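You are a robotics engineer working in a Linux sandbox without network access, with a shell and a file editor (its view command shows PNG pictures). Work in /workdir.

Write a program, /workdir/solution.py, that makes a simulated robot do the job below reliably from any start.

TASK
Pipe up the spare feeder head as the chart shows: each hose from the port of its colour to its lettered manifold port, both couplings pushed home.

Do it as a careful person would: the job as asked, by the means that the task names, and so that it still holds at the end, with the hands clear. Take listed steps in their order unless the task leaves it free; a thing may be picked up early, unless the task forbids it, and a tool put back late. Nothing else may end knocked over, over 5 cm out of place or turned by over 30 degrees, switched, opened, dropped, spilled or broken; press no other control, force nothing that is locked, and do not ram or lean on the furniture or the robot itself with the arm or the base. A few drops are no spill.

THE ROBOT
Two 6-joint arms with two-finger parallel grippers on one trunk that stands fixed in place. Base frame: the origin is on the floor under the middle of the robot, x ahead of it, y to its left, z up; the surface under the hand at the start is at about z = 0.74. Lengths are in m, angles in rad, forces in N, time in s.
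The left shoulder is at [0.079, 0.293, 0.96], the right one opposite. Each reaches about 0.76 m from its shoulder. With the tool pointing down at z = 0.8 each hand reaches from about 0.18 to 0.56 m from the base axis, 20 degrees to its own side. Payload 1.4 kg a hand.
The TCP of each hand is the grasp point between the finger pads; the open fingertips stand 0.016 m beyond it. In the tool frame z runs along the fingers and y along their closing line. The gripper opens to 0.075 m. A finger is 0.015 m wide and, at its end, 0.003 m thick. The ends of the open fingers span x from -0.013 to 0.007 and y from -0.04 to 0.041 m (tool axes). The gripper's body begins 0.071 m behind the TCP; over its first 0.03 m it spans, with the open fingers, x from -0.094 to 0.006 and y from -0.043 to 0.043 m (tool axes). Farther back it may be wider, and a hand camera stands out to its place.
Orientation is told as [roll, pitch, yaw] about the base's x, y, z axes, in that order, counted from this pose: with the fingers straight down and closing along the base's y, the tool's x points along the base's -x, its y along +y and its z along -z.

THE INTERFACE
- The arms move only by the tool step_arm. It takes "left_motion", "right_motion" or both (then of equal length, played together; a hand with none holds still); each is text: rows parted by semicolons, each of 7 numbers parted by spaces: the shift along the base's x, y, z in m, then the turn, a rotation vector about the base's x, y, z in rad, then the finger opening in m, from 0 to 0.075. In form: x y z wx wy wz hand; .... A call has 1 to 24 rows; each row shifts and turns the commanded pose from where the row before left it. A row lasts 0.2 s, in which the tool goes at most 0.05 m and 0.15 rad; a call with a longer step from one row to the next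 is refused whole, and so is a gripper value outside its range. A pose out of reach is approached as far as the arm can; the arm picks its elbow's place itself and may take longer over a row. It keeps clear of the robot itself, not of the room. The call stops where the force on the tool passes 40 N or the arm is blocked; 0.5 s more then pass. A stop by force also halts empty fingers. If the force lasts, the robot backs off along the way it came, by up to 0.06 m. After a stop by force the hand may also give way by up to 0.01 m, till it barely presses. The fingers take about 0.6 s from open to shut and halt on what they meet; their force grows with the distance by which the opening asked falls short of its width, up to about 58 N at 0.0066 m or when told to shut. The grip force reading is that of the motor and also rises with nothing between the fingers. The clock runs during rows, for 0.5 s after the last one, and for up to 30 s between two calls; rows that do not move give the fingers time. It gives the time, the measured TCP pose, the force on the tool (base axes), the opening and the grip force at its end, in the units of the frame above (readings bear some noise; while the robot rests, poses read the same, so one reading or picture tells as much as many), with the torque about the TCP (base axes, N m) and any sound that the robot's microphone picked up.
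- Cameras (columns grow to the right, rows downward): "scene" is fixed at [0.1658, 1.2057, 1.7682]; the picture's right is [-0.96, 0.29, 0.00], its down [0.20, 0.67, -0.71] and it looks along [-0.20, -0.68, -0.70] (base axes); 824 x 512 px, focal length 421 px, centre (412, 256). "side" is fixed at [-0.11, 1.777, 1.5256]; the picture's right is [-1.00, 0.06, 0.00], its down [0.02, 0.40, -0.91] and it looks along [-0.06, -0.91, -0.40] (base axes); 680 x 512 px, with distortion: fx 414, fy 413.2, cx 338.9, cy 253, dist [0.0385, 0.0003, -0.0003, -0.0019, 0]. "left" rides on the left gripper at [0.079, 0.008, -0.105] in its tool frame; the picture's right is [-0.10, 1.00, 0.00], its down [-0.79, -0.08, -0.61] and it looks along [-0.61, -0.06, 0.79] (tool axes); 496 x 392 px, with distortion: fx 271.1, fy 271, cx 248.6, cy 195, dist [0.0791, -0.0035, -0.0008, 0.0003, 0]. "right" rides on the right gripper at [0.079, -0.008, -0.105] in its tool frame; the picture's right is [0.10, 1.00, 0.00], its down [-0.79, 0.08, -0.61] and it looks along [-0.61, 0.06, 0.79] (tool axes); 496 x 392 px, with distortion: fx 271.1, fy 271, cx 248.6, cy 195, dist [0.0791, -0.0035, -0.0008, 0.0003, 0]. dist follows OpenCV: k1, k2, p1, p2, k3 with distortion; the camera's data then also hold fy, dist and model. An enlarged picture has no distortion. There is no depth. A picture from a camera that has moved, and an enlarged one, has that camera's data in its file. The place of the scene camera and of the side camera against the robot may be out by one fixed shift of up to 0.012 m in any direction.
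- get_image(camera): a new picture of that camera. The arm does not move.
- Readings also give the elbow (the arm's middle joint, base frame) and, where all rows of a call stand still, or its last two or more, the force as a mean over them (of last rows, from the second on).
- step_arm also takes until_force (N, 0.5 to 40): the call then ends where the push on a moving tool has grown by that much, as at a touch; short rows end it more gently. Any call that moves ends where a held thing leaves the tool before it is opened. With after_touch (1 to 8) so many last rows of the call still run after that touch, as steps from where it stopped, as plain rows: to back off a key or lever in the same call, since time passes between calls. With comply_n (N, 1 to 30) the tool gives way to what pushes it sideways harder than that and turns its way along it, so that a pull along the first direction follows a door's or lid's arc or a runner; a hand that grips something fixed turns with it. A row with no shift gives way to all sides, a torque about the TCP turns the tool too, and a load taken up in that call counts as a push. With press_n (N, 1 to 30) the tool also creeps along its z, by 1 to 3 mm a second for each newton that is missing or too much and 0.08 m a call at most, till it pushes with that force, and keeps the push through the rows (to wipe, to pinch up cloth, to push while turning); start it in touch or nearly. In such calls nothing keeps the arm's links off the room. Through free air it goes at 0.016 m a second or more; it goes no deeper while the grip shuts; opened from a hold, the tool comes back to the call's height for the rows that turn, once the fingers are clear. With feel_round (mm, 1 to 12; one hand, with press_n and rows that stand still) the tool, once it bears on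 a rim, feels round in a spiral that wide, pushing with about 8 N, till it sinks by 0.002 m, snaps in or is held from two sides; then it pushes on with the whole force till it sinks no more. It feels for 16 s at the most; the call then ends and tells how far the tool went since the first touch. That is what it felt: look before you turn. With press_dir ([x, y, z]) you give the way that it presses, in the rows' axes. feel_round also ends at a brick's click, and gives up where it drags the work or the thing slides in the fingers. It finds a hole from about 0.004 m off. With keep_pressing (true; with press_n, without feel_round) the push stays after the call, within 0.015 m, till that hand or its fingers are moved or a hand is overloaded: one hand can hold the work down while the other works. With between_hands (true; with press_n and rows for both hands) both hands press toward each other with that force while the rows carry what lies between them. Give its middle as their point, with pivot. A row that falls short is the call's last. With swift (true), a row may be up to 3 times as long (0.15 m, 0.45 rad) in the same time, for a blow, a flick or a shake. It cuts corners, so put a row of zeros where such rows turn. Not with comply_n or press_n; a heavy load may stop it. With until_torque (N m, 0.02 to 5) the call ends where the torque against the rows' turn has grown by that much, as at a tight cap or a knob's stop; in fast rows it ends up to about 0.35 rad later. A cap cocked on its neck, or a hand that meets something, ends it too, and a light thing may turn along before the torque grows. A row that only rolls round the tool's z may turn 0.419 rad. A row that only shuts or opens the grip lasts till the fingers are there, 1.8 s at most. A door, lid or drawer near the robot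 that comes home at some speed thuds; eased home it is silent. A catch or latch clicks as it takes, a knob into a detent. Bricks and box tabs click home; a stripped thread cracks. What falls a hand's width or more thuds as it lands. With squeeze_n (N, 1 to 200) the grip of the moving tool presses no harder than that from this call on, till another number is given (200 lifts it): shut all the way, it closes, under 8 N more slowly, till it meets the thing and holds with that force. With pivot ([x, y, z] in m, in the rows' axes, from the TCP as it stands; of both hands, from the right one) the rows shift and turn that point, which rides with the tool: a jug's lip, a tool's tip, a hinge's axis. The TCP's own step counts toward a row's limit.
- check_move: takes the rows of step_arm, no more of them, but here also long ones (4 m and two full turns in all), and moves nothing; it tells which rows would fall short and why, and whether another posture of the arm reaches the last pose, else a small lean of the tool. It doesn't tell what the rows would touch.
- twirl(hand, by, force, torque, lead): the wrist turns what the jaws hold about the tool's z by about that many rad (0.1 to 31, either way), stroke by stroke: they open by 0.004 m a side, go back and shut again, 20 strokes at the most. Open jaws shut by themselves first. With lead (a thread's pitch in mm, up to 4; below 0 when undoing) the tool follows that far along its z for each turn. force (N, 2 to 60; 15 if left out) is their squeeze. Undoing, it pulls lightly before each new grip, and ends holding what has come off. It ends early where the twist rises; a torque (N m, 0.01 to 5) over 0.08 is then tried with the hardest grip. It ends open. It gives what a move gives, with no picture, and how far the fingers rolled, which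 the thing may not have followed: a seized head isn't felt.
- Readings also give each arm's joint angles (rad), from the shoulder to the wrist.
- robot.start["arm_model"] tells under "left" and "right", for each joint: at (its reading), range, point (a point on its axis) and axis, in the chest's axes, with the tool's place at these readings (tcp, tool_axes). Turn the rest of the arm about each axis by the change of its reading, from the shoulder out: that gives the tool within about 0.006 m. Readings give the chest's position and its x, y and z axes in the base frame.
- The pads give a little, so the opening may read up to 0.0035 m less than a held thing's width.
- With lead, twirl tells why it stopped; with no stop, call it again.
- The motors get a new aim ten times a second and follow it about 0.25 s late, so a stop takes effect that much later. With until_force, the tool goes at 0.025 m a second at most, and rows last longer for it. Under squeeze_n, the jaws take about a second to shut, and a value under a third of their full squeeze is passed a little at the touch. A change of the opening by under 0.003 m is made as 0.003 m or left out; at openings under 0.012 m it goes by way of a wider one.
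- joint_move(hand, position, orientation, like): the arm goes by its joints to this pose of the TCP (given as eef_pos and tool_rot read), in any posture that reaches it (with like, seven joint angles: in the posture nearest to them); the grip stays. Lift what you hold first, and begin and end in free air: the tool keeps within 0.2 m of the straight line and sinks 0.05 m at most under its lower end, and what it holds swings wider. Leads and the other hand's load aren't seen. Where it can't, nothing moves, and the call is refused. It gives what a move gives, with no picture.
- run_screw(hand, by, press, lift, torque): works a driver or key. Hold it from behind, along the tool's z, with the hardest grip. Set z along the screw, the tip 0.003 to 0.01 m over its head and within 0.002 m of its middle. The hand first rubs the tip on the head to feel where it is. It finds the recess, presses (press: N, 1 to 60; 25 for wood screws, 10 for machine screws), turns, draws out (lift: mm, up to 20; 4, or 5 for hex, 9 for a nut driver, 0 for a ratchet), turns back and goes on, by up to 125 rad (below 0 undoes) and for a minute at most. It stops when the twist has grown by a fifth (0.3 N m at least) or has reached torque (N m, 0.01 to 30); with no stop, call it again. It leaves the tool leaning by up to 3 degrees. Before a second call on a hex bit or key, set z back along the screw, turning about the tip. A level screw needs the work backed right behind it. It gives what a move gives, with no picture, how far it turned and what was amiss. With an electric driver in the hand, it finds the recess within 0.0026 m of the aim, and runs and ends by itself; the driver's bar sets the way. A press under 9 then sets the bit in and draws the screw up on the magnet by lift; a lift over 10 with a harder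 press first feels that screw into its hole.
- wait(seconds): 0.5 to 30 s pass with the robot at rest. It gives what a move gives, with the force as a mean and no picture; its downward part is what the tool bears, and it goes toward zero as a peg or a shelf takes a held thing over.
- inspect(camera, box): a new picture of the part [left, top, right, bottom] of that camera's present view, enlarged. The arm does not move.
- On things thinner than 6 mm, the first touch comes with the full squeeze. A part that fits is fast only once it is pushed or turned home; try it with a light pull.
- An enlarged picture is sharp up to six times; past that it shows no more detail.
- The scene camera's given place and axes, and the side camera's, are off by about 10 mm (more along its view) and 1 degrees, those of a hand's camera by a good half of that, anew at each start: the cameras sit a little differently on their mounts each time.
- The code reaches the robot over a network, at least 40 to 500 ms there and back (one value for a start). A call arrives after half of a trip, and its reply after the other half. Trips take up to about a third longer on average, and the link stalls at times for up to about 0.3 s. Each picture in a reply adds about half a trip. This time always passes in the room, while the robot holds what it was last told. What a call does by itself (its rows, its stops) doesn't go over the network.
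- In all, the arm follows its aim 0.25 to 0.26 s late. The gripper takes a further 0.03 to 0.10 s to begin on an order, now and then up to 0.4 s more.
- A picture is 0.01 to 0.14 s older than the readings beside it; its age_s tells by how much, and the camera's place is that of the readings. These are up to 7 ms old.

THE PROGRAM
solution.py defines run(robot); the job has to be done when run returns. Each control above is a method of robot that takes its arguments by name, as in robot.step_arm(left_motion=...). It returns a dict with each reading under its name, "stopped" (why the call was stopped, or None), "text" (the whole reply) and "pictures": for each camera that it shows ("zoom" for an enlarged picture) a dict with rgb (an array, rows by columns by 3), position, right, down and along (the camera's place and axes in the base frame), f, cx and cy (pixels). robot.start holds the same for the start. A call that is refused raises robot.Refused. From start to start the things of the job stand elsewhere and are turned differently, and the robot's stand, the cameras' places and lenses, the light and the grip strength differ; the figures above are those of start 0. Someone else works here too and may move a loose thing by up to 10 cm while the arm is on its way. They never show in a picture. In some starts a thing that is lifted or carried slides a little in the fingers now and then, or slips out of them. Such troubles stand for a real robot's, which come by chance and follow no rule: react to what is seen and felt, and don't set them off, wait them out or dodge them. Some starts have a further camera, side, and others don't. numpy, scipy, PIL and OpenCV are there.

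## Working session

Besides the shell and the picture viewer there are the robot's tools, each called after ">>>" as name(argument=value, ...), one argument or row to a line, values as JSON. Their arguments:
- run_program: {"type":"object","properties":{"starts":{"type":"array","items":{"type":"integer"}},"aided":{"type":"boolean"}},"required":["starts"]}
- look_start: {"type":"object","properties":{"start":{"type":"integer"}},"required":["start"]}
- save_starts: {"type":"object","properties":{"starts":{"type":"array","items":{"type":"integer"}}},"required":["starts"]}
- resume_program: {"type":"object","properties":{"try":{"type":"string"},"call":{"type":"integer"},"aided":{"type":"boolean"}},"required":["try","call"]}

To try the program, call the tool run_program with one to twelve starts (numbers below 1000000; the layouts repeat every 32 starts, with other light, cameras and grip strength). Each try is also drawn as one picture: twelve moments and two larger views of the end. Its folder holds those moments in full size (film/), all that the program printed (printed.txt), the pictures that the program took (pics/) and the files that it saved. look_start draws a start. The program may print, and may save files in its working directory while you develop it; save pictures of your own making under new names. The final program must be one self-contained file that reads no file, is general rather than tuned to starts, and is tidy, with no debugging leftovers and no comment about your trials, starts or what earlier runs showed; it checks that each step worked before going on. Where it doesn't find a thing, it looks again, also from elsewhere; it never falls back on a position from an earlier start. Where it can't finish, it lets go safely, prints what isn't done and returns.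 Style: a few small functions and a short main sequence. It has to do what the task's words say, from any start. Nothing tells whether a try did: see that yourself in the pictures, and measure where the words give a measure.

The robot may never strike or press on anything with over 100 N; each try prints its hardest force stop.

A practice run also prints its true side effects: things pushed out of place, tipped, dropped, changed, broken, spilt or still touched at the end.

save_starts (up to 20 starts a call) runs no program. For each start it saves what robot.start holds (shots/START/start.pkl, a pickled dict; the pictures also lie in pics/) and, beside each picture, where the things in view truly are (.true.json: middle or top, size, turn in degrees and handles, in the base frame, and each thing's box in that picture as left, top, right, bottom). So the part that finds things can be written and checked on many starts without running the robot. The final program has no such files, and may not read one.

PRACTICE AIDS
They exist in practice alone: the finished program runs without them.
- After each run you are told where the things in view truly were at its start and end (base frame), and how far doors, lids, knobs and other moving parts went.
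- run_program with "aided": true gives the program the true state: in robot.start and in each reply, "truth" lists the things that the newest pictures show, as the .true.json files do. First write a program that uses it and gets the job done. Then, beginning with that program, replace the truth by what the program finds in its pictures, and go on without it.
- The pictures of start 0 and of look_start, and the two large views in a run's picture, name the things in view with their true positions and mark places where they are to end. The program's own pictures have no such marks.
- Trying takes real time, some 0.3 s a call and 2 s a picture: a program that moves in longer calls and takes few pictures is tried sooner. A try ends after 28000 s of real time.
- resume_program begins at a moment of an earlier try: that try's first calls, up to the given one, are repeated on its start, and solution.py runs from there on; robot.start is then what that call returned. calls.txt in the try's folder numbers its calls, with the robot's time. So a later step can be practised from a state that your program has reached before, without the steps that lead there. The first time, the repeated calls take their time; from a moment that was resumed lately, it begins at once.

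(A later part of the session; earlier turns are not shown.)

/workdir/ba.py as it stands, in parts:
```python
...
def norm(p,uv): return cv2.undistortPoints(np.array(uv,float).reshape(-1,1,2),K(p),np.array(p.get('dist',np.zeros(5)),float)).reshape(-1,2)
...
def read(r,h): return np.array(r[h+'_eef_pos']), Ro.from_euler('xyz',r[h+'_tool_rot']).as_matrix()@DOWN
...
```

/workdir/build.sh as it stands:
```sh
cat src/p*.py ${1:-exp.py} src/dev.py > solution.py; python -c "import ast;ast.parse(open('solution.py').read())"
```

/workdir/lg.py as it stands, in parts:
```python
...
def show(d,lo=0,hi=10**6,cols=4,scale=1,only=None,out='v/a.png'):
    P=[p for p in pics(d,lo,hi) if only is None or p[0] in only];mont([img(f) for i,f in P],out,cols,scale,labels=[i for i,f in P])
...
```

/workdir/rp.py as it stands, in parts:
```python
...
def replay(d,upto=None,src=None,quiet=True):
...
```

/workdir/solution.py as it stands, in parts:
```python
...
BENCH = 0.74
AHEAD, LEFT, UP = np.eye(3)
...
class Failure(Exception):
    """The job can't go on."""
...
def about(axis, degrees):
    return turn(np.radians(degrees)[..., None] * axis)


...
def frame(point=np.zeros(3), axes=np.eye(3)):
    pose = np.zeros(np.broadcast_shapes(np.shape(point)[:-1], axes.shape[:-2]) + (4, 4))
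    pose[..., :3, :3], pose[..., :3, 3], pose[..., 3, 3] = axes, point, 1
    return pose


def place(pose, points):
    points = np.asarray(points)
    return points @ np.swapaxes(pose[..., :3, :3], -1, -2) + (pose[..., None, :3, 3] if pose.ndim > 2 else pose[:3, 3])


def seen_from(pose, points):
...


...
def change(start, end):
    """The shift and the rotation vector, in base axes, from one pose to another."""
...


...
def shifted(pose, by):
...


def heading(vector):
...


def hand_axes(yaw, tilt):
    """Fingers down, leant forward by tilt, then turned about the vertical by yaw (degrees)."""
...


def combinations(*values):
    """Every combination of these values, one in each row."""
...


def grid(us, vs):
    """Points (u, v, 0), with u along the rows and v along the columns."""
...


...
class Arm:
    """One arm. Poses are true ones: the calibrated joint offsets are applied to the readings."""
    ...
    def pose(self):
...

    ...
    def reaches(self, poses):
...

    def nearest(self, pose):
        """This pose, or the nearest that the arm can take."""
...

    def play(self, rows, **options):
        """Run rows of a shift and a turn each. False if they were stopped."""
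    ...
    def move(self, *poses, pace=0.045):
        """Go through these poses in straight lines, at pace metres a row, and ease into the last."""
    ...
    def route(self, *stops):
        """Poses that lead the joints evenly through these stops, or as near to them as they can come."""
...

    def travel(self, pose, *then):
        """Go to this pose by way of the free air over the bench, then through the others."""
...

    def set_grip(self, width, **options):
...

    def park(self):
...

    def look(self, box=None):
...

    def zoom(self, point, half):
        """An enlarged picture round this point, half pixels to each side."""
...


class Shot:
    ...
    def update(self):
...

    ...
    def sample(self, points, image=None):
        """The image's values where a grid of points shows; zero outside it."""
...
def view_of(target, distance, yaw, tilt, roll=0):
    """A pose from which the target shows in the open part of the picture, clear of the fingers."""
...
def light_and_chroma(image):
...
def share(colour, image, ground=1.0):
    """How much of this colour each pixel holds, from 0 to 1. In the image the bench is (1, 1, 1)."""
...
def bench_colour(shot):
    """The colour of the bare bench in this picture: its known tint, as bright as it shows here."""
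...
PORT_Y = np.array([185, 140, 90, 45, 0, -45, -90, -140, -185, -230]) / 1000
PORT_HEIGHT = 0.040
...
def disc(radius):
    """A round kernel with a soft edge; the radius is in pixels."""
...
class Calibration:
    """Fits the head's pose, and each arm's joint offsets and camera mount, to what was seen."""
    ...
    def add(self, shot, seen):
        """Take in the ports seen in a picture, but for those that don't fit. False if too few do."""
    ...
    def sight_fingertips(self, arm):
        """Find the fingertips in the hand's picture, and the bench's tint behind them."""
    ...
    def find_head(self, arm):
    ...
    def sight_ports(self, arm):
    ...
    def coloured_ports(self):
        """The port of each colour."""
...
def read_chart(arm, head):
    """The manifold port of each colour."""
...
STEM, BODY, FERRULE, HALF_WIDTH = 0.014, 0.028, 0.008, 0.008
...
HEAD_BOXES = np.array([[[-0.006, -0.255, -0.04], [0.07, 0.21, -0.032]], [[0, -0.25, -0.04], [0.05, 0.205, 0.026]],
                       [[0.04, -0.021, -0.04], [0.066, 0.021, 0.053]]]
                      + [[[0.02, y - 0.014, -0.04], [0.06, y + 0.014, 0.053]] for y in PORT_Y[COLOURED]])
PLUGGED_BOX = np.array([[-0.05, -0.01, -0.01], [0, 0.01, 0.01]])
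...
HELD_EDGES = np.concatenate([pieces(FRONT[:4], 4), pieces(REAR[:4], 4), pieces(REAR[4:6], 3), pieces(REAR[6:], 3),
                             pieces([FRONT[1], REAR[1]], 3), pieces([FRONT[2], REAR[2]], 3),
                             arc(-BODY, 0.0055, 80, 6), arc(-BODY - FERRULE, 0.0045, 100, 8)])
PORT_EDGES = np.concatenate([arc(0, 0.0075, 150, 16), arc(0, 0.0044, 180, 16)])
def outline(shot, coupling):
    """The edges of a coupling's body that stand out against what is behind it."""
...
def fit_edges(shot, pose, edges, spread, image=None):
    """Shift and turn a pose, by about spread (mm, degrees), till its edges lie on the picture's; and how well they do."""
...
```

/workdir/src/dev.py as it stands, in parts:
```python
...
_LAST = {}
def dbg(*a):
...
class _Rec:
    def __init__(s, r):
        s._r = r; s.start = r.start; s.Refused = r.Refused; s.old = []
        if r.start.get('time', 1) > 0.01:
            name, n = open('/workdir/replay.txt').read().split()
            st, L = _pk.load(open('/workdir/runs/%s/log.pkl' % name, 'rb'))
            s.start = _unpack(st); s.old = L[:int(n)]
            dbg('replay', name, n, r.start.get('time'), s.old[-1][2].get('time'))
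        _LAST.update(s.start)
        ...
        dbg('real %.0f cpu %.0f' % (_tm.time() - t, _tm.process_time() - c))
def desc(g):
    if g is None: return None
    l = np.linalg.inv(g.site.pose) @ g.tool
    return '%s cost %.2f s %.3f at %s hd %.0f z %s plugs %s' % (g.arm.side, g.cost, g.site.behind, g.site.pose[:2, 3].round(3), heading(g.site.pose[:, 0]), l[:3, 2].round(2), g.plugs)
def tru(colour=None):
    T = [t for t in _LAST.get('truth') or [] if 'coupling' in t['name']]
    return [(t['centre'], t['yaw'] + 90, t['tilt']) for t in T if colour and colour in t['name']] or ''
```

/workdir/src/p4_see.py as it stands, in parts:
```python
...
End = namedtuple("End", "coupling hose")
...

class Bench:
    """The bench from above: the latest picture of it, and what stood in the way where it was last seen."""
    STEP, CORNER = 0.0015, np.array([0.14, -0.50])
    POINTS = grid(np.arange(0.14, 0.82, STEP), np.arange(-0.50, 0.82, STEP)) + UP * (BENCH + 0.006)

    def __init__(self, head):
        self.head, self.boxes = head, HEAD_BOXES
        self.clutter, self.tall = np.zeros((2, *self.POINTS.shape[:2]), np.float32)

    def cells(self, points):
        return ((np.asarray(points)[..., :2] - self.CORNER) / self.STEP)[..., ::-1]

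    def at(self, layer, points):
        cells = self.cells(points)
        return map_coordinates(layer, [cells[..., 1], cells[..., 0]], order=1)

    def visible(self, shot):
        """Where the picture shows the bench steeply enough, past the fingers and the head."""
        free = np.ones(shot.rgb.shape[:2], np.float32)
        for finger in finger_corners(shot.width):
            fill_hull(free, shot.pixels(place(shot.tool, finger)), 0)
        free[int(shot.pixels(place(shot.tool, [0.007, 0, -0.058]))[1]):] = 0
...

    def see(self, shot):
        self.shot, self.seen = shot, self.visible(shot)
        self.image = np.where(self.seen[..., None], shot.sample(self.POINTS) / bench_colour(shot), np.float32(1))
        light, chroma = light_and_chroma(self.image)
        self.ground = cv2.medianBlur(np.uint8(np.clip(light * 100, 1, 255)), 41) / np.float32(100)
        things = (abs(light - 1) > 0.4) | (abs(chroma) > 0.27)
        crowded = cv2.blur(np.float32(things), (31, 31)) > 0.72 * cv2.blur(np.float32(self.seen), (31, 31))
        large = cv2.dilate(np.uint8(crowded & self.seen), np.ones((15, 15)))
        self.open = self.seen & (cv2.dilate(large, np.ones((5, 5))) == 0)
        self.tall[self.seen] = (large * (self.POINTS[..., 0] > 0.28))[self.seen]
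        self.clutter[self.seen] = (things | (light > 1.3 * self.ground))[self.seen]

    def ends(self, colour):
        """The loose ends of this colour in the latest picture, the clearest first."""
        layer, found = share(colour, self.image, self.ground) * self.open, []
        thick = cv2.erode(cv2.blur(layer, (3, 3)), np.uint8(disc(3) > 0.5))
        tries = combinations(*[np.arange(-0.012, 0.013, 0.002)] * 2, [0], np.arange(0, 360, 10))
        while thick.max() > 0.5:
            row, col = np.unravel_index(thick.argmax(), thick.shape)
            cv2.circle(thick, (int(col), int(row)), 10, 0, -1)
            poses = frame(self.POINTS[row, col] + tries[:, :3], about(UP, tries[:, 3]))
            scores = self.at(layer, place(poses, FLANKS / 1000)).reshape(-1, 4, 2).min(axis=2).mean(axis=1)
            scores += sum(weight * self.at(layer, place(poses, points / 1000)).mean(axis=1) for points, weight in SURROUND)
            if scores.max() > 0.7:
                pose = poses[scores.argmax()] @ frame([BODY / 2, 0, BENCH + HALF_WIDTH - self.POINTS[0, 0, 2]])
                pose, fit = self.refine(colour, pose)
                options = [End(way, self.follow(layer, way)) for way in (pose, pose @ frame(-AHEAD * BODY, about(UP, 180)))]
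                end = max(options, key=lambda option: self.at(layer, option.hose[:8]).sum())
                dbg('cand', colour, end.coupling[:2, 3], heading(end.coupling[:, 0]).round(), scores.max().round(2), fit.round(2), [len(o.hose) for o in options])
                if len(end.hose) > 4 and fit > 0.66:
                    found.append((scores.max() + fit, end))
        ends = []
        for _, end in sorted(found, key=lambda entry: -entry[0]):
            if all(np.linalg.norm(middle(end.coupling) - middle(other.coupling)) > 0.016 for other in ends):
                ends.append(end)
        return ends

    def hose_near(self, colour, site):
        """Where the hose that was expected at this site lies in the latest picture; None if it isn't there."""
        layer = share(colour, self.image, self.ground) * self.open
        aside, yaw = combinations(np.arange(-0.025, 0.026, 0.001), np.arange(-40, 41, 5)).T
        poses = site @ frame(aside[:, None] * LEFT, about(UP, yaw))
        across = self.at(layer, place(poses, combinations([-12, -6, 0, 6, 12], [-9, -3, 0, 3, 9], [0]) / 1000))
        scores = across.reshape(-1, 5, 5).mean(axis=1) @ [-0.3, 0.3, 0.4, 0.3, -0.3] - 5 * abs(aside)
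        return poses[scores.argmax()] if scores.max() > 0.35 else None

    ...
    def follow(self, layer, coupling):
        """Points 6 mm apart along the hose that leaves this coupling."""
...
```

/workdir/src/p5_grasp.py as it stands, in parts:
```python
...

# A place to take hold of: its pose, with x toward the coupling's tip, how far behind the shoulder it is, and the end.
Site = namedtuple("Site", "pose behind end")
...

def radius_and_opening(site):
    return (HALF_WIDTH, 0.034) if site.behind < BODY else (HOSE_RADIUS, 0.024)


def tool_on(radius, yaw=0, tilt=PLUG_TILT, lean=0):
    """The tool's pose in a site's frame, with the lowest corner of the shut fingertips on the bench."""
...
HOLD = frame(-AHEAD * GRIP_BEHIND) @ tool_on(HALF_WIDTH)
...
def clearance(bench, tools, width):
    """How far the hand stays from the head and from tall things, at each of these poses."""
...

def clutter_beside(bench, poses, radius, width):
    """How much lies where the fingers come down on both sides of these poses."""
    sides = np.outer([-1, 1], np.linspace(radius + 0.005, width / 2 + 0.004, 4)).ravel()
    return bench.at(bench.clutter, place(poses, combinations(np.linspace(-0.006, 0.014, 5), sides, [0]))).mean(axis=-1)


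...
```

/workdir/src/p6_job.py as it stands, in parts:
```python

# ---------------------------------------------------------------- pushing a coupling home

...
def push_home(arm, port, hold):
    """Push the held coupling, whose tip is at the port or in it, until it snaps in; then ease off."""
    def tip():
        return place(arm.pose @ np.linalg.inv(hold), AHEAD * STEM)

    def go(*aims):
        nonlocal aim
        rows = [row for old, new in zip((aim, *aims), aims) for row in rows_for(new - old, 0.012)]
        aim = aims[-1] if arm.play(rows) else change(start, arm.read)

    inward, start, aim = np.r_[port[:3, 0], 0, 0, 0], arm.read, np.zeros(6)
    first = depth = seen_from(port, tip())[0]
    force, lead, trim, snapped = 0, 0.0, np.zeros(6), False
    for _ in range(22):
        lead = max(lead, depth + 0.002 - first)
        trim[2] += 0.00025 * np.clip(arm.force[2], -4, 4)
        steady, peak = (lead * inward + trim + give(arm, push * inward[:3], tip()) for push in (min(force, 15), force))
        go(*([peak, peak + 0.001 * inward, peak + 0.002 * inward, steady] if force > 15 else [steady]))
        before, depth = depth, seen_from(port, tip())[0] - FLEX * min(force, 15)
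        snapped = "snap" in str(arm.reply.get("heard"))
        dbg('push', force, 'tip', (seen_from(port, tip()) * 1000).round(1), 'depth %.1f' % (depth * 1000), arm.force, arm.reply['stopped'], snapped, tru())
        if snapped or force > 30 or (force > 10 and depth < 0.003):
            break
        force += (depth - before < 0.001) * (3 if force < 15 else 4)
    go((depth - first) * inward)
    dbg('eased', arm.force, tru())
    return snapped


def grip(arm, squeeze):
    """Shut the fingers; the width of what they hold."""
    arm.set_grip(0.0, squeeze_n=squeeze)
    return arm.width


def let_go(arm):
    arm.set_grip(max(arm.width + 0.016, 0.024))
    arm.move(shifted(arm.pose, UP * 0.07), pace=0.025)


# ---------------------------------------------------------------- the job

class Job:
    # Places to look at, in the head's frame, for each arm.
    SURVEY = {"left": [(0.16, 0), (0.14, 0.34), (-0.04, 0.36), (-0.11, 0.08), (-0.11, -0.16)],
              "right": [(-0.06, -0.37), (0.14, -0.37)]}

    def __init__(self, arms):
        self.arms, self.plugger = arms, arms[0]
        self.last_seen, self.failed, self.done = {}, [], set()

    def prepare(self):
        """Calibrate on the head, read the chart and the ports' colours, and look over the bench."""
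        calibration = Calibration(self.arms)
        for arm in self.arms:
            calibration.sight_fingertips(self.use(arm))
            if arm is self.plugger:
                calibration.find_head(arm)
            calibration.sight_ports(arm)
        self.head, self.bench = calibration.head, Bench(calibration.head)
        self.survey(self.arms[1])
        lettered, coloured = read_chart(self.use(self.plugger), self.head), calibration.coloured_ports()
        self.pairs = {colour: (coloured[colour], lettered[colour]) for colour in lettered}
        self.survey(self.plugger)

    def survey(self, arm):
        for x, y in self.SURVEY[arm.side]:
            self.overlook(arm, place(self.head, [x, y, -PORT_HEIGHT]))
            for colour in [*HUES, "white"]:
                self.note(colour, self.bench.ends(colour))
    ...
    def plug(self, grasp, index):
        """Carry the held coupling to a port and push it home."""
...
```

```bash
cd /workdir && mkdir -p old/v1 && cp src/*.py old/v1/ && cp exp.py exp_lay.py && : > exp.py && python - <<'E'
s=open('src/p4_see.py').read()
a=s.index('class Bench:'); b=s.index('    def cells(')
s=s[:a]+'''class Bench:
    """The bench from above, each part as it was last seen."""
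    STEP, CORNER = 0.0015, np.array([0.14, -0.50])
    POINTS = grid(np.arange(0.14, 0.82, STEP), np.arange(-0.50, 0.82, STEP)) + UP * (BENCH + 0.006)

    def __init__(self, head):
        self.head, self.plugged = head, set()
        self.image, self.known = np.ones(self.POINTS.shape, np.float32), np.zeros(self.POINTS.shape[:2], bool)

    @property
    def boxes(self):
        return [*HEAD_BOXES, *(PLUGGED_BOX + LEFT * PORT_Y[index] for index in self.plugged)]

'''+s[b:]
a=s.index('    def see('); b=s.index('        thick = cv2.erode')
s=s[:a]+'''    def see(self, shot):
        self.shot, self.seen = shot, self.visible(shot)
        self.image[self.seen] = (shot.sample(self.POINTS) / bench_colour(shot))[self.seen]
        self.known |= self.seen
        self.sort_out()

    def sort_out(self):
        """Tell the bare bench from small things on it and from large ones, which may be tall."""
        light, chroma = light_and_chroma(self.image)
        self.ground = cv2.medianBlur(np.uint8(np.clip(light * 100, 1, 255)), 41) / np.float32(100)
        things = (abs(light - 1) > 0.4) | (abs(chroma) > 0.27)
        crowded = cv2.blur(np.float32(things), (31, 31)) > 0.72 * cv2.blur(np.float32(self.known), (31, 31))
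        large = cv2.dilate(np.uint8(crowded & self.known), np.ones((15, 15)))
        self.open = cv2.dilate(large, np.ones((5, 5))) == 0
        self.tall = np.float32(large * (self.POINTS[..., 0] > 0.28))
        self.clutter = np.float32(things | (light > 1.3 * self.ground))

    def layer(self, colour):
        return share(colour, self.image, self.ground) * self.open

    def forget(self, colour):
        self.image[cv2.dilate(self.layer(colour), np.ones((7, 7))) > 0.3] = 1
        self.sort_out()

    def where(self, colour):
        """The place round which most of this colour was seen."""
        amount = cv2.GaussianBlur(np.float32(self.layer(colour) > 0.5), (0, 0), 50)
        return self.POINTS[np.unravel_index(amount.argmax(), amount.shape)]

    def ends(self, colour):
        """The loose ends of this colour in the latest picture, the clearest first."""
        layer, found = self.layer(colour), []
'''+s[b:]
s=s.replace("thick = cv2.erode(cv2.blur(layer, (3, 3)), np.uint8(disc(3) > 0.5))","thick = cv2.erode(cv2.blur(layer * self.seen, (3, 3)), np.uint8(disc(3) > 0.5))")
s=s.replace("layer = share(colour, self.image, self.ground) * self.open\n        aside","layer = self.layer(colour) * self.seen\n        aside")
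s=s.replace('''    def hose_near(''','''    def stretches(self, colour):
        """A long stretch of this hose, as an end from each side, for when its couplings don't show."""
        layer = self.layer(colour)
        lines = cv2.blur(layer, (3, 3)) * self.seen * cv2.GaussianBlur(layer, (0, 0), 25) * (cv2.blur(layer, (11, 11)) < 0.55)
        seeds = frame(self.POINTS[np.unravel_index(lines.argmax(), lines.shape)], about(UP, np.arange(0, 180, 10)))
        seed = seeds[self.at(layer, place(seeds, np.outer(np.linspace(-0.015, 0.015, 11), AHEAD))).sum(axis=1).argmax()]
        ahead = frame([BODY + FERRULE, 0, BENCH + HALF_WIDTH - seed[2, 3]])
        one, other = (self.follow(layer, seed @ frame(axes=about(UP, way)) @ ahead) for way in (0, 180))
        hose = np.vstack([one[::-1], other[1:]])
        if len(hose) < 25 or self.at(layer, hose).mean() < 0.6:
            return []
        return [End(frame(way[0], about(UP, heading(way[0] - way[6]))), way[6:]) for way in (hose, hose[::-1])]

    def hose_near(''')
open('src/p4_see.py','w').write(s)

s=open('src/p5_grasp.py').read()
a=s.index('# A place to take'); b=s.index('def radius_and_opening')
s=s[:a]+'''# A place to take hold of: its pose, with x toward the coupling's tip; how far behind the shoulder it is; and, in its
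# own frame, the U that the hose springs into when left to itself, with x toward its open end.
Site = namedtuple("Site", "pose behind loop")
Grasp = namedtuple("Grasp", "cost arm site tool plugs")
GRIP_BEHIND, PLUG_TILT, NEAR_END = 0.0245, 30, 0.08
LEG, BEND_RADIUS = 0.204, 0.03


def site_at(pose, behind, side, open_end=0.0):
    """A site from which the hose curls to this side (1 is left); open_end is the U's heading from there."""
    loop = frame(LEFT * side * BEND_RADIUS, about(UP, open_end)) @ frame(AHEAD * (min(behind, LEG) - 0.114))
    return Site(pose, behind, loop)


def sites_of(end, bulk):
    """Sites on an end's coupling and along its hose; bulk holds the points where the hose's colour shows."""
    behind = seen_from(end.coupling, bulk)
    side = np.sign(behind[(abs(behind[:, 0] + 0.12) < 0.15) & (abs(behind[:, 1]) < 0.2), 1].sum())
    sites = [site_at(end.coupling @ frame(-AHEAD * GRIP_BEHIND), GRIP_BEHIND, side)]
    for i in range(3, min(len(end.hose) - 2, 43), 3):
        yaw, behind = heading(end.hose[i - 2] - end.hose[i + 2]), BODY + FERRULE + 0.006 * i
        sites.append(site_at(frame(end.hose[i], about(UP, yaw)), behind, side, (heading(end.coupling[:, 0]) - yaw) * (behind > LEG)))
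    return sites


'''+s[b:]
a=s.index('def clutter_beside'); b=s.index('# ---------------------------------------------------------------- pushing') if 'pushing' in s else len(s)
s=s[:a]+'''def clutter_beside(bench, site):
    """How much lies where the fingers come down on both sides of a site; a hose across it counts about 1."""
    radius, width = radius_and_opening(site)
    sides = np.outer([-1, 1], np.linspace(radius + 0.005, width / 2 + 0.004, 4)).ravel()
    beside = combinations(np.arange(-0.008, 0.005 * radius / 0.001, 0.003), sides, [0])
    return min(bench.at(bench.clutter, place(site.pose, beside)).sum() / 20, 1.5)


def best_grasp(bench, arms, sites, anchored, failed):
    """The best way to take hold at one of these sites; best of all is one with which the left arm can plug."""
    yaw, tilt, lean = combinations([0, 180], [0, 15, PLUG_TILT, 38], [-24, -12, 0, 12, 24]).T
    grasps = []
    for site in sites:
        radius, width = radius_and_opening(site)
        tools = site.pose @ tool_on(radius, yaw, tilt, lean)
        room = clearance(bench, tools, width)
        costs = (1.2 * clutter_beside(bench, site) + (lean / 24) ** 2 * 0.003 / radius + 0.002 * abs(tilt - 20)
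                 + 0.3 * (yaw > 0) * (site.behind < LEG) + np.clip(1 - room / 0.012, 0, 1) * 0.6
                 + 0.2 * (NEAR_END < site.behind < LEG + 0.02)
                 + 0.8 * sum(np.linalg.norm(site.pose[:3, 3] - spot) < 0.025 for spot in failed))
        fit_to_plug = (site.behind < BODY and (anchored or site.loop[1, 3] > 0)) & (yaw == 0) & (tilt == PLUG_TILT) & (abs(lean) < 20)
        for arm in arms:
            plugs = fit_to_plug & (arm.side == "left")
            grasps += [Grasp(costs[i] + 1.0 * (not plugs[i]) + 1.5 * (arm.side == "right"), arm, site, tools[i], plugs[i])
                       for i in np.flatnonzero((room > 0.002) & arm.reaches(shifted(tools, UP * -0.008)))]
    return min(grasps, key=lambda grasp: grasp.cost, default=None)


def best_spot(bench, grasp, plugger):
    """Where to lay the held hose's U: clear, on the arm's side of the head, and handy for the plugging arm."""
    arm, loop = grasp.arm, grasp.site.pose @ grasp.site.loop
    x, y, yaw = combinations(np.arange(0.36, 0.52, 0.025), np.arange(0.31, 0.52, 0.025), np.arange(-90, 91, 15)).T
    loops = frame(np.c_[x, place(bench.head, LEFT * PORT_Y.mean())[1] + arm.sign * y, np.full_like(x, loop[2, 3])], about(UP, yaw))
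    tools = loops @ np.linalg.inv(loop) @ grasp.tool
    covered = place(loops, combinations(np.arange(-0.135, 0.16, 0.005), np.arange(-0.06, 0.061, 0.005), [0]))
    handle = loops @ (frame([0.114, -BEND_RADIUS, 0]) if arm is plugger else frame(-AHEAD * 0.12))
    costs = (bench.at(bench.clutter + 0.3 * ~bench.known + bench.tall, covered).mean(axis=1) * 6 + 0.5 * y + 0.003 * abs(yaw)
             + 3 * np.maximum(np.linalg.norm((handle[:, :3, 3] - plugger.points[0])[:, :2], axis=1) - 0.48, 0)
             + 0.5 * (clearance(bench, handle @ HOLD, 0.034) < 0.015) * (arm is plugger)
             + 2 * (covered[..., 0].min(axis=1) < 0.24) + 3 * ~arm.reaches(tools) + 3 * (clearance(bench, tools, 0.034) < 0.01))
    dbg('spot', [v[costs.argmin()].round(2) for v in (x, y, yaw, costs)])
    return loops[costs.argmin()], tools[costs.argmin()]


def landing(head, pairs, plugged, first, second, passed_over):
    """How wide to spread a hose from its first port (0 to 1), and where its other coupling then comes to lie."""
    spreads, side = np.linspace(0, 1, 5), np.sign(PORT_Y[second] - PORT_Y[first])
    ys = PORT_Y[first] + side * (0.10 + 0.08 * spreads)
    legs = [0.9 * PORT_Y[one] + 0.1 * PORT_Y[other] for pair in pairs for one, other in (pair, pair[::-1]) if one in plugged]
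    room = np.minimum(abs(np.subtract.outer(ys - side * 0.01, [1.0, *legs])).min(axis=1), 0.05)
    best = np.argsort(0.01 * abs(spreads - 0.6) - room)[passed_over % 3]
    return spreads[best], head @ frame([-0.06 - 0.05 * spreads[best], ys[best], HALF_WIDTH - PORT_HEIGHT],
                                      about(UP, side * (12 + 24 * spreads[best])))


def aloft(arm, point, height, axes):
    """A pose at this height over a point, with these axes or with the fingers raised as far as that takes."""
    outward = hand_axes(heading(point - arm.points[0]), 0)
    poses = frame([*point[:2], BENCH + height], np.vstack([axes @ about(-LEFT, np.arange(0, 50, 15)),
                                                           outward @ about(-LEFT, np.arange(45, 91, 15))]))
    return poses[np.r_[arm.reaches(poses[:-1]), True].argmax()]


def hanging_length(site):
    return max(0.45 - 0.8 * site.behind, 0.26)
'''
s=s.replace("np.arange(-0.008, 0.005 * radius / 0.001, 0.003)","np.arange(-0.008, 5 * radius, 0.003)")
open('src/p5_grasp.py','w').write(s)

s=open('src/p6_job.py').read()
a=s.index('def grip(')
s=s[:a].replace("force += (depth - before < 0.001)","force += (depth - before < 0.0015)").replace("(force > 10 and depth < 0.003)","(force > 8 and depth < 0.001) or (force > 11 and depth < 0.003)")+'''def grip(arm, squeeze):
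    """Shut the fingers; the width of what they hold."""
    arm.set_grip(0.0, squeeze_n=squeeze)
    return arm.width


def holds(arm):
    return arm.grip == 0 and arm.width > 0.002


def let_go(arm):
    arm.set_grip(max(arm.width + 0.016, 0.024))
    arm.move(shifted(arm.pose, UP * 0.07), pace=0.025)


def pick(grasp):
    """Feel down to the bench and take hold; False if the fingers find nothing or something else."""
    arm, coupling = grasp.arm, grasp.site.behind < BODY
    arm.travel(shifted(grasp.tool, UP * 0.1), shifted(grasp.tool, UP * 0.03))
    arm.move(shifted(grasp.tool, UP * 0.01), pace=0.01)
    arm.play([np.r_[UP * -0.002, 0, 0, 0]] * 10, until_force=5)
    dbg('down', (change(grasp.tool, arm.pose) * [1000, 1000, 1000, 57, 57, 57]).round(1), arm.force, bool(arm.reply['stopped']))
    if (0.013 < grip(arm, 200) < 0.019) if coupling else (0.002 < grip(arm, 25) < 0.009):
        return True
    dbg('bad width', arm.width)
    let_go(arm)
    return False


def lift_clear(grasp, over, axes):
    """Lift the held hose straight up till all of it hangs free, and carry it over this point."""
    arm, start, height = grasp.arm, grasp.arm.pose, hanging_length(grasp.site) + 0.11
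    top = aloft(arm, start[:3, 3], height, start[:3, :3])
    steps = [aloft(arm, start[:3, 3], part * height, start[:3, :3]) for part in (0.3, 0.5, 0.75)]
    return arm.move(shifted(start, UP * 0.04), *arm.route(*steps, top, aloft(arm, over, height, axes)), pace=0.03)


# ---------------------------------------------------------------- the job

class Job:
    """Each hose is lifted clear by the right end of its U and laid out to the left as that end goes to its port."""
    # Places to look at, in the head's frame.
    SURVEY = [(0.14, -0.37), (-0.06, -0.37), (-0.11, -0.16), (-0.11, 0.08), (0.16, 0), (0.14, 0.34), (-0.04, 0.36)]

    def __init__(self, arms):
        self.arms, self.plugger = arms, arms[0]
        self.pairs, self.expected, self.failed, self.restarts = {}, {}, [], 0

    def prepare(self):
        """Calibrate on the head, read the chart and the ports' colours, and look over the bench."""
        calibration = Calibration(self.arms)
        for arm in self.arms:
            calibration.sight_fingertips(self.use(arm))
            if arm is self.plugger:
                calibration.find_head(arm)
            calibration.sight_ports(arm)
        self.head, self.bench = calibration.head, Bench(calibration.head)
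        self.places = place(self.head, [(x, y, -PORT_HEIGHT) for x, y in self.SURVEY])
        for point in self.places:
            self.overlook(point)
        lettered, coloured = read_chart(self.use(self.plugger), self.head), calibration.coloured_ports()
        order = sorted(lettered, key=lambda c: (coloured[c] < lettered[c], -abs(coloured[c] - lettered[c]), lettered[c]))
        self.pairs = {colour: sorted((coloured[colour], lettered[colour]), reverse=True) for colour in order}

    def use(self, arm):
        """Get the other arm out of this one's way."""
        self.arms[arm is self.arms[0]].park()
        return arm

    def port(self, index):
        return self.head @ frame(LEFT * PORT_Y[index])

    def over(self, x, y, height, tilt, yaw=0):
        """A pose over a place given in the head's frame."""
        return self.head @ frame([x, y, height - PORT_HEIGHT], hand_axes(yaw, tilt))

    def overlook(self, point):
        arm = self.use(self.arms[int(seen_from(self.head, point)[1] < -0.27 and np.linalg.norm((point - self.plugger.points[0])[:2]) > 0.57)])
        yaw = 0.6 * heading(point - arm.points[0])
        poses = np.array([view_of(point, distance, yaw, tilt) for tilt in (0, 8, 16, 24, 32) for distance in (0.36, 0.32, 0.28)])
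        arm.grip = min(arm.grip, 0.024)
        arm.travel(poses[arm.reaches(poses).argmax()])
        self.bench.see(arm.look())

    def grasp_in_view(self, colour, anchored):
        bulk = self.bench.POINTS[self.bench.layer(colour) > 0.5]
        sites = [site for end in self.bench.ends(colour) for site in sites_of(end, bulk)]
        if anchored:
            return best_grasp(self.bench, [self.plugger], [site for site in sites if site.behind < NEAR_END], True, self.failed)
        grasp = best_grasp(self.bench, self.arms, sites, False, self.failed)
        if grasp is None or grasp.cost > 2:
            sites += [site for end in self.bench.stretches(colour) for site in sites_of(end, bulk)[1:]]
            grasp = best_grasp(self.bench, self.arms, sites, False, self.failed)
        return grasp

    def find(self, colour, anchored):
        """The best grasp on what is loose of this hose: looks where it should be, then elsewhere."""
        point = self.expected.pop(colour) if colour in self.expected else self.bench.where(colour)
        others = sorted(self.places, key=lambda other: np.linalg.norm(other - point))
        for point in [point, *others[:2 if anchored else None]]:
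            self.overlook(point)
            grasp = self.grasp_in_view(colour, anchored)
            dbg('find', colour, self.bench.shot.arm.side, point, desc(grasp), tru(colour))
            if grasp:
                return grasp
        return None

    def take(self, colour, grasp, anchored):
        """Look at the site from just over it, choose the grasp anew from there, and take hold."""
        arm, site = self.use(grasp.arm), grasp.site
        arm.grip = radius_and_opening(site)[1]
        arm.travel(frame(site.pose[:3, 3], grasp.tool[:3, :3]) @ frame([0, 0, -0.12]))
        self.bench.see(arm.look())
        if site.behind < BODY:
            poses = [end.coupling @ frame(-AHEAD * GRIP_BEHIND) for end in self.bench.ends(colour)]
            poses = [pose for pose in poses if np.linalg.norm(change(pose, site.pose) * [1, 1, 1, 0, 0, 0.03]) < 0.03]
        else:
            poses = self.bench.hose_near(colour, site.pose)
        grasp = best_grasp(self.bench, [arm], [site._replace(pose=pose) for pose in poses], anchored, [])
        dbg('close', desc(grasp))
        if grasp is None or not pick(grasp):
            self.failed.append(site.pose[:3, 3])
            return None
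        dbg('picked', arm.width, tru(colour))
        self.bench.forget(colour)
        return grasp

    def transfer(self, colour, grasp):
        """Lift the held hose clear and lay it down in its U shape beside the head."""
        arm, held = grasp.arm, np.linalg.inv(grasp.site.loop)[:3, 3]
        loop, tool = best_spot(self.bench, grasp, self.plugger)
        far_end = place(loop, [0.11, -2 * held[1], 0])
        laid = (lift_clear(grasp, far_end, tool[:3, :3]) and
                arm.move(*arm.route(aloft(arm, far_end, hanging_length(grasp.site) + 0.03, tool[:3, :3]), shifted(tool, UP * 0.02)),
                         shifted(tool, UP * 0.005), pace=0.025))
        self.set_down(colour, arm, loop[:3, 3] if laid else None)

    def set_down(self, colour, arm, point=None):
        """Let go; after a move that was stopped, first lower what is still held."""
        if point is None:
            point = arm.pose[:3, 3] * [1, 1, 0] + UP * BENCH
            if holds(arm):
                arm.move(*arm.route(frame(point + UP * 0.11, arm.pose[:3, :3])), pace=0.02)
        dbg('set down', arm.width, str(arm.reply['stopped'])[:100], tru(colour))
        let_go(arm)
        self.expected[colour], self.failed = point, []

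    def sight(self, port, hold):
        """From before the port: its pose and the tool's in the coupling's frame, or None for a hold that won't do."""
        arm = self.plugger
        shot = arm.zoom(place(port, -AHEAD * 0.045), 60)
        coupling, fit = fit_edges(shot, shot.tool @ np.linalg.inv(hold), HELD_EDGES, [3, 0.7, 2, 1, 6, 1])
        seen, ring_fit = fit_edges(shot, port, PORT_EDGES, [0, 2, 2, 0, 0, 0])
        hold = np.linalg.inv(coupling) @ shot.tool
        off = change(HOLD, hold)
        dbg('sight', 'fit %.2f ring %.2f' % (fit, ring_fit), 'hold', (off * [1000, 1000, 1000, 57, 57, 57]).round(1), 'port', (change(port, seen)[:3] * 1000).round(1))
        good = fit > 0.52 and abs(off[0]) < 0.009 and off[2] < 0.007 and -0.3 < off[4] < 0.16
        return (seen if ring_fit > 0.6 else port, hold) if good else None

    def before(self, index, gap):
        return self.port(index) @ frame(-AHEAD * gap) @ HOLD

    def insert(self, index):
        """Line the held coupling up with the port in front of it, push it home and let go."""
        arm, port, hold = self.plugger, self.port(index), HOLD

        def before(gap, rise=0.0):
            return port @ frame([-gap, 0, rise]) @ hold
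        for rise in (0.001, 0.0025, -0.0005, 0.001, 0.004, -0.002):
            seen = arm.move(before(0.046), pace=0.008) and arm.width > 0.012 and self.sight(self.port(index), hold)
            if not seen:
                return False
            port, hold = seen
            arm.move(before(STEM + 0.008, rise), pace=0.008)
            arm.move(before(STEM + 0.003, rise), pace=0.003)
            dbg('at', index, (seen_from(port, place(arm.pose @ np.linalg.inv(hold), AHEAD * STEM)) * 1000).round(1), tip_truth(self, index))
            if push_home(arm, port, hold):
                let_go(arm)
                self.bench.plugged.add(index)
                return True
            arm.move(before(0.06), pace=0.008)
        return False

    def landing(self, first, second):
        return landing(self.head, self.pairs.values(), self.bench.plugged - {first}, first, second, self.restarts)

    def first_end(self, colour):
        """Plug the right end of a loose hose into its right port, or lay the hose where that can be done."""
        grasp = self.find(colour, False)
        if grasp is None:
            raise Failure("the %s hose can't be found or reached" % colour)
        grasp = self.take(colour, grasp, False)
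        if grasp is None:
            return
        arm, (first, second) = grasp.arm, self.pairs[colour]
        if grasp.plugs:
            (spread, spot), y = self.landing(first, second), PORT_Y[first]
            top = self.over(0, y + 0.14 + 0.1 * spread, 0.44, 66, 25 * spread)
            stops = [top, self.over(-0.05 - 0.06 * spread, y + 0.08 + 0.12 * spread, 0.28, 50, 25 * spread),
                     self.over(-0.1 - 0.025 * spread, y + 0.02 * spread, 0.07, PLUG_TILT)]
            dbg('spread', spread, spot[:2, 3])
            if (lift_clear(grasp, top[:3, 3], top[:3, :3])
                    and arm.move(*arm.route(*stops), self.before(first, 0.06), pace=0.025) and self.insert(first)):
                self.expected[colour], self.failed = place(spot, -AHEAD * 0.03), []
                return
        if holds(arm):
            self.transfer(colour, grasp)
        else:
            self.set_down(colour, arm)

    def second_end(self, colour, first, second):
        """Plug in the loose end of a hose, or lay it where that can be done. False if it isn't to be had."""
        grasp, spot = self.find(colour, True), self.landing(first, second)[1]
        if grasp is None:
            return False
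        self.expected[colour] = grasp.site.pose[:3, 3]
        arm, grasp = self.plugger, self.take(colour, grasp, True)
        if grasp is None:
            return True

        def carry(goal):
            rise = UP * (0.06 if seen_from(self.head, arm.pose[:3, 3])[0] < -0.03 else 0.13)
            return arm.move(shifted(arm.pose, rise), *arm.route(shifted(goal, UP * 0.03 - AHEAD * 0.015)), goal, pace=0.02)
        if grasp.plugs and carry(self.before(second, 0.06)) and self.insert(second):
            return True
        tool = spot @ frame(-AHEAD * grasp.site.behind) @ np.linalg.inv(grasp.site.pose) @ grasp.tool
        laid = holds(arm) and carry(arm.nearest(shifted(tool, UP * 0.005)))
        self.set_down(colour, arm, spot[:3, 3] if laid else None)
        return True

    def unplug(self, index, gap=0.0):
        """Take hold of a coupling in its port and draw it out."""
        arm, tool = self.use(self.plugger), self.before(index, gap)
        arm.grip = 0.032
        arm.travel(shifted(tool, UP * 0.07), shifted(tool, UP * 0.02))
        arm.move(tool, pace=0.008)
        self.bench.plugged.discard(index)
        if grip(arm, 200) > 0.002:
            arm.move(self.before(index, 0.06), pace=0.004)
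        dbg('unplugged', arm.width, arm.reply.get('heard'), arm.reply['stopped'])
        return holds(arm)

    def start_over(self, colour, first, second):
        """Draw the plugged end out again, and lay the hose down afresh."""
        self.restarts += 1
        site = site_at(frame(UP * (BENCH + HALF_WIDTH)), GRIP_BEHIND, np.sign(PORT_Y[second] - PORT_Y[first]))
        self.bench.forget(colour)
        if self.unplug(first):
            self.transfer(colour, Grasp(0, self.plugger, site, site.pose @ tool_on(HALF_WIDTH), False))
        else:
            self.set_down(colour, self.plugger)

    def connect(self, colour):
        self.failed, self.restarts, tries = [], 0, 0
        for _ in range(16):
            first, second = sorted(self.pairs[colour], key=lambda index: index not in self.bench.plugged)
            if second in self.bench.plugged:
                return
            if first not in self.bench.plugged:
                self.first_end(colour)
                tries = 0
            elif tries < 4 and self.second_end(colour, first, second):
                tries += 1
            else:
                self.start_over(colour, first, second)

    def gap(self, colour, index):
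        """How far a coupling of this colour stands out of this port; None if there is none."""
        port = self.port(index)
        shot = self.plugger.zoom(place(port, -AHEAD * 0.015), 50)
        image = 6 * share(colour, shot.rgb / bench_colour(self.bench.shot))
        coupling, fit = fit_edges(shot, port, outline(shot, port), [4, 2, 0, 0, 0, 0], image)
        gap = -seen_from(port, coupling[:3, 3])[0]
        dbg('gap', colour, index, 'fit %.2f gap %.1f' % (fit, gap * 1000), tip_truth(self, index))
        return gap if fit > 0.5 else None

    def check(self):
        """Look at every port, and push home again a coupling that stands out of it."""
        colours = {index: colour for colour, pair in self.pairs.items() for index in pair}
        gaps = {}
        for group in np.split(np.arange(len(PORT_Y)), [3, 7]):
            self.use(self.plugger).travel(view_of(place(self.head, [-0.015, PORT_Y[group].mean(), 0]), 0.22, 0, 0))
            gaps.update({index: self.gap(colours[index], index) for index in group})
        self.bench.plugged = {index for index, gap in gaps.items() if gap is not None}
        return len(self.bench.plugged) == len(PORT_Y)


def run(robot):
    arms = [Arm(robot, "left"), Arm(robot, "right")]
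    job = Job(arms)
    _LAST['job'] = job
    job.prepare()
    for colour in job.pairs:
        try:
            job.connect(colour)
        except Failure as failure:
            print("Not done:", failure)
    print(len(job.bench.plugged), job.check())
    for arm in arms:
        arm.park()
'''
open('src/p6_job.py','w').write(s)
s=open('src/p4_see.py').read()
s=s.replace("None if it isn't there.","nothing if it isn't there.").replace("return poses[scores.argmax()] if scores.max() > 0.35 else None","return [poses[scores.argmax()]] if scores.max() > 0.35 else []")
open('src/p4_see.py','w').write(s)
s=open('src/dev.py').read()
a=s.index('def desc(')
s=s[:a]+'''def desc(g):
    if g is None: return None
    l = np.linalg.inv(g.site.pose) @ g.tool
    return '%s c%.2f s%.3f %s h%.0f z%s side%+.0f %s' % (g.arm.side[0].upper(), g.cost, g.site.behind, g.site.pose[:2, 3].round(3), heading(g.site.pose[:, 0]), l[:2, 2].round(1), np.sign(g.site.loop[1, 3]), 'PLUG' if g.plugs else '')
def tru(colour=None):
    T = [t for t in _LAST.get('truth') or [] if 'coupling' in t['name'] and colour and colour in t['name']]
    return ' '.join('(%.3f %.3f %.0f h%.0f t%.0f)' % (*t['centre'][:2], t['centre'][2] * 1000 - 740, (t['yaw'] + 270) % 360 - 180, t['tilt']) for t in T)
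def tip_truth(job, index):
    p = job.port(index)[:3, 3]
    T = [t for t in _LAST.get('truth') or [] if 'coupling' in t['name'] and t['centre'][2] > 0.77 and abs(t['centre'][1] - p[1]) < 0.022]
    return ' '.join('(%.3f %.3f %.3f h%.0f t%.0f)' % (*t['centre'], (t['yaw'] + 270) % 360 - 180, t['tilt']) for t in T)
'''
open('src/dev.py','w').write(s)
E
sh build.sh; python -c "import solution"; python - <<'E'
import sys; sys.path.insert(0,'/workdir')
from rp import *
G,S,keep,L=replay('024',2)
import solution as s
print((s.hand_axes(20,10)@s.about(-s.LEFT,30)-s.hand_axes(20,40)).round(3))
E
```

```text
[[-0.  0.  0.]
 [-0.  0. -0.]
 [ 0.  0. -0.]]
```

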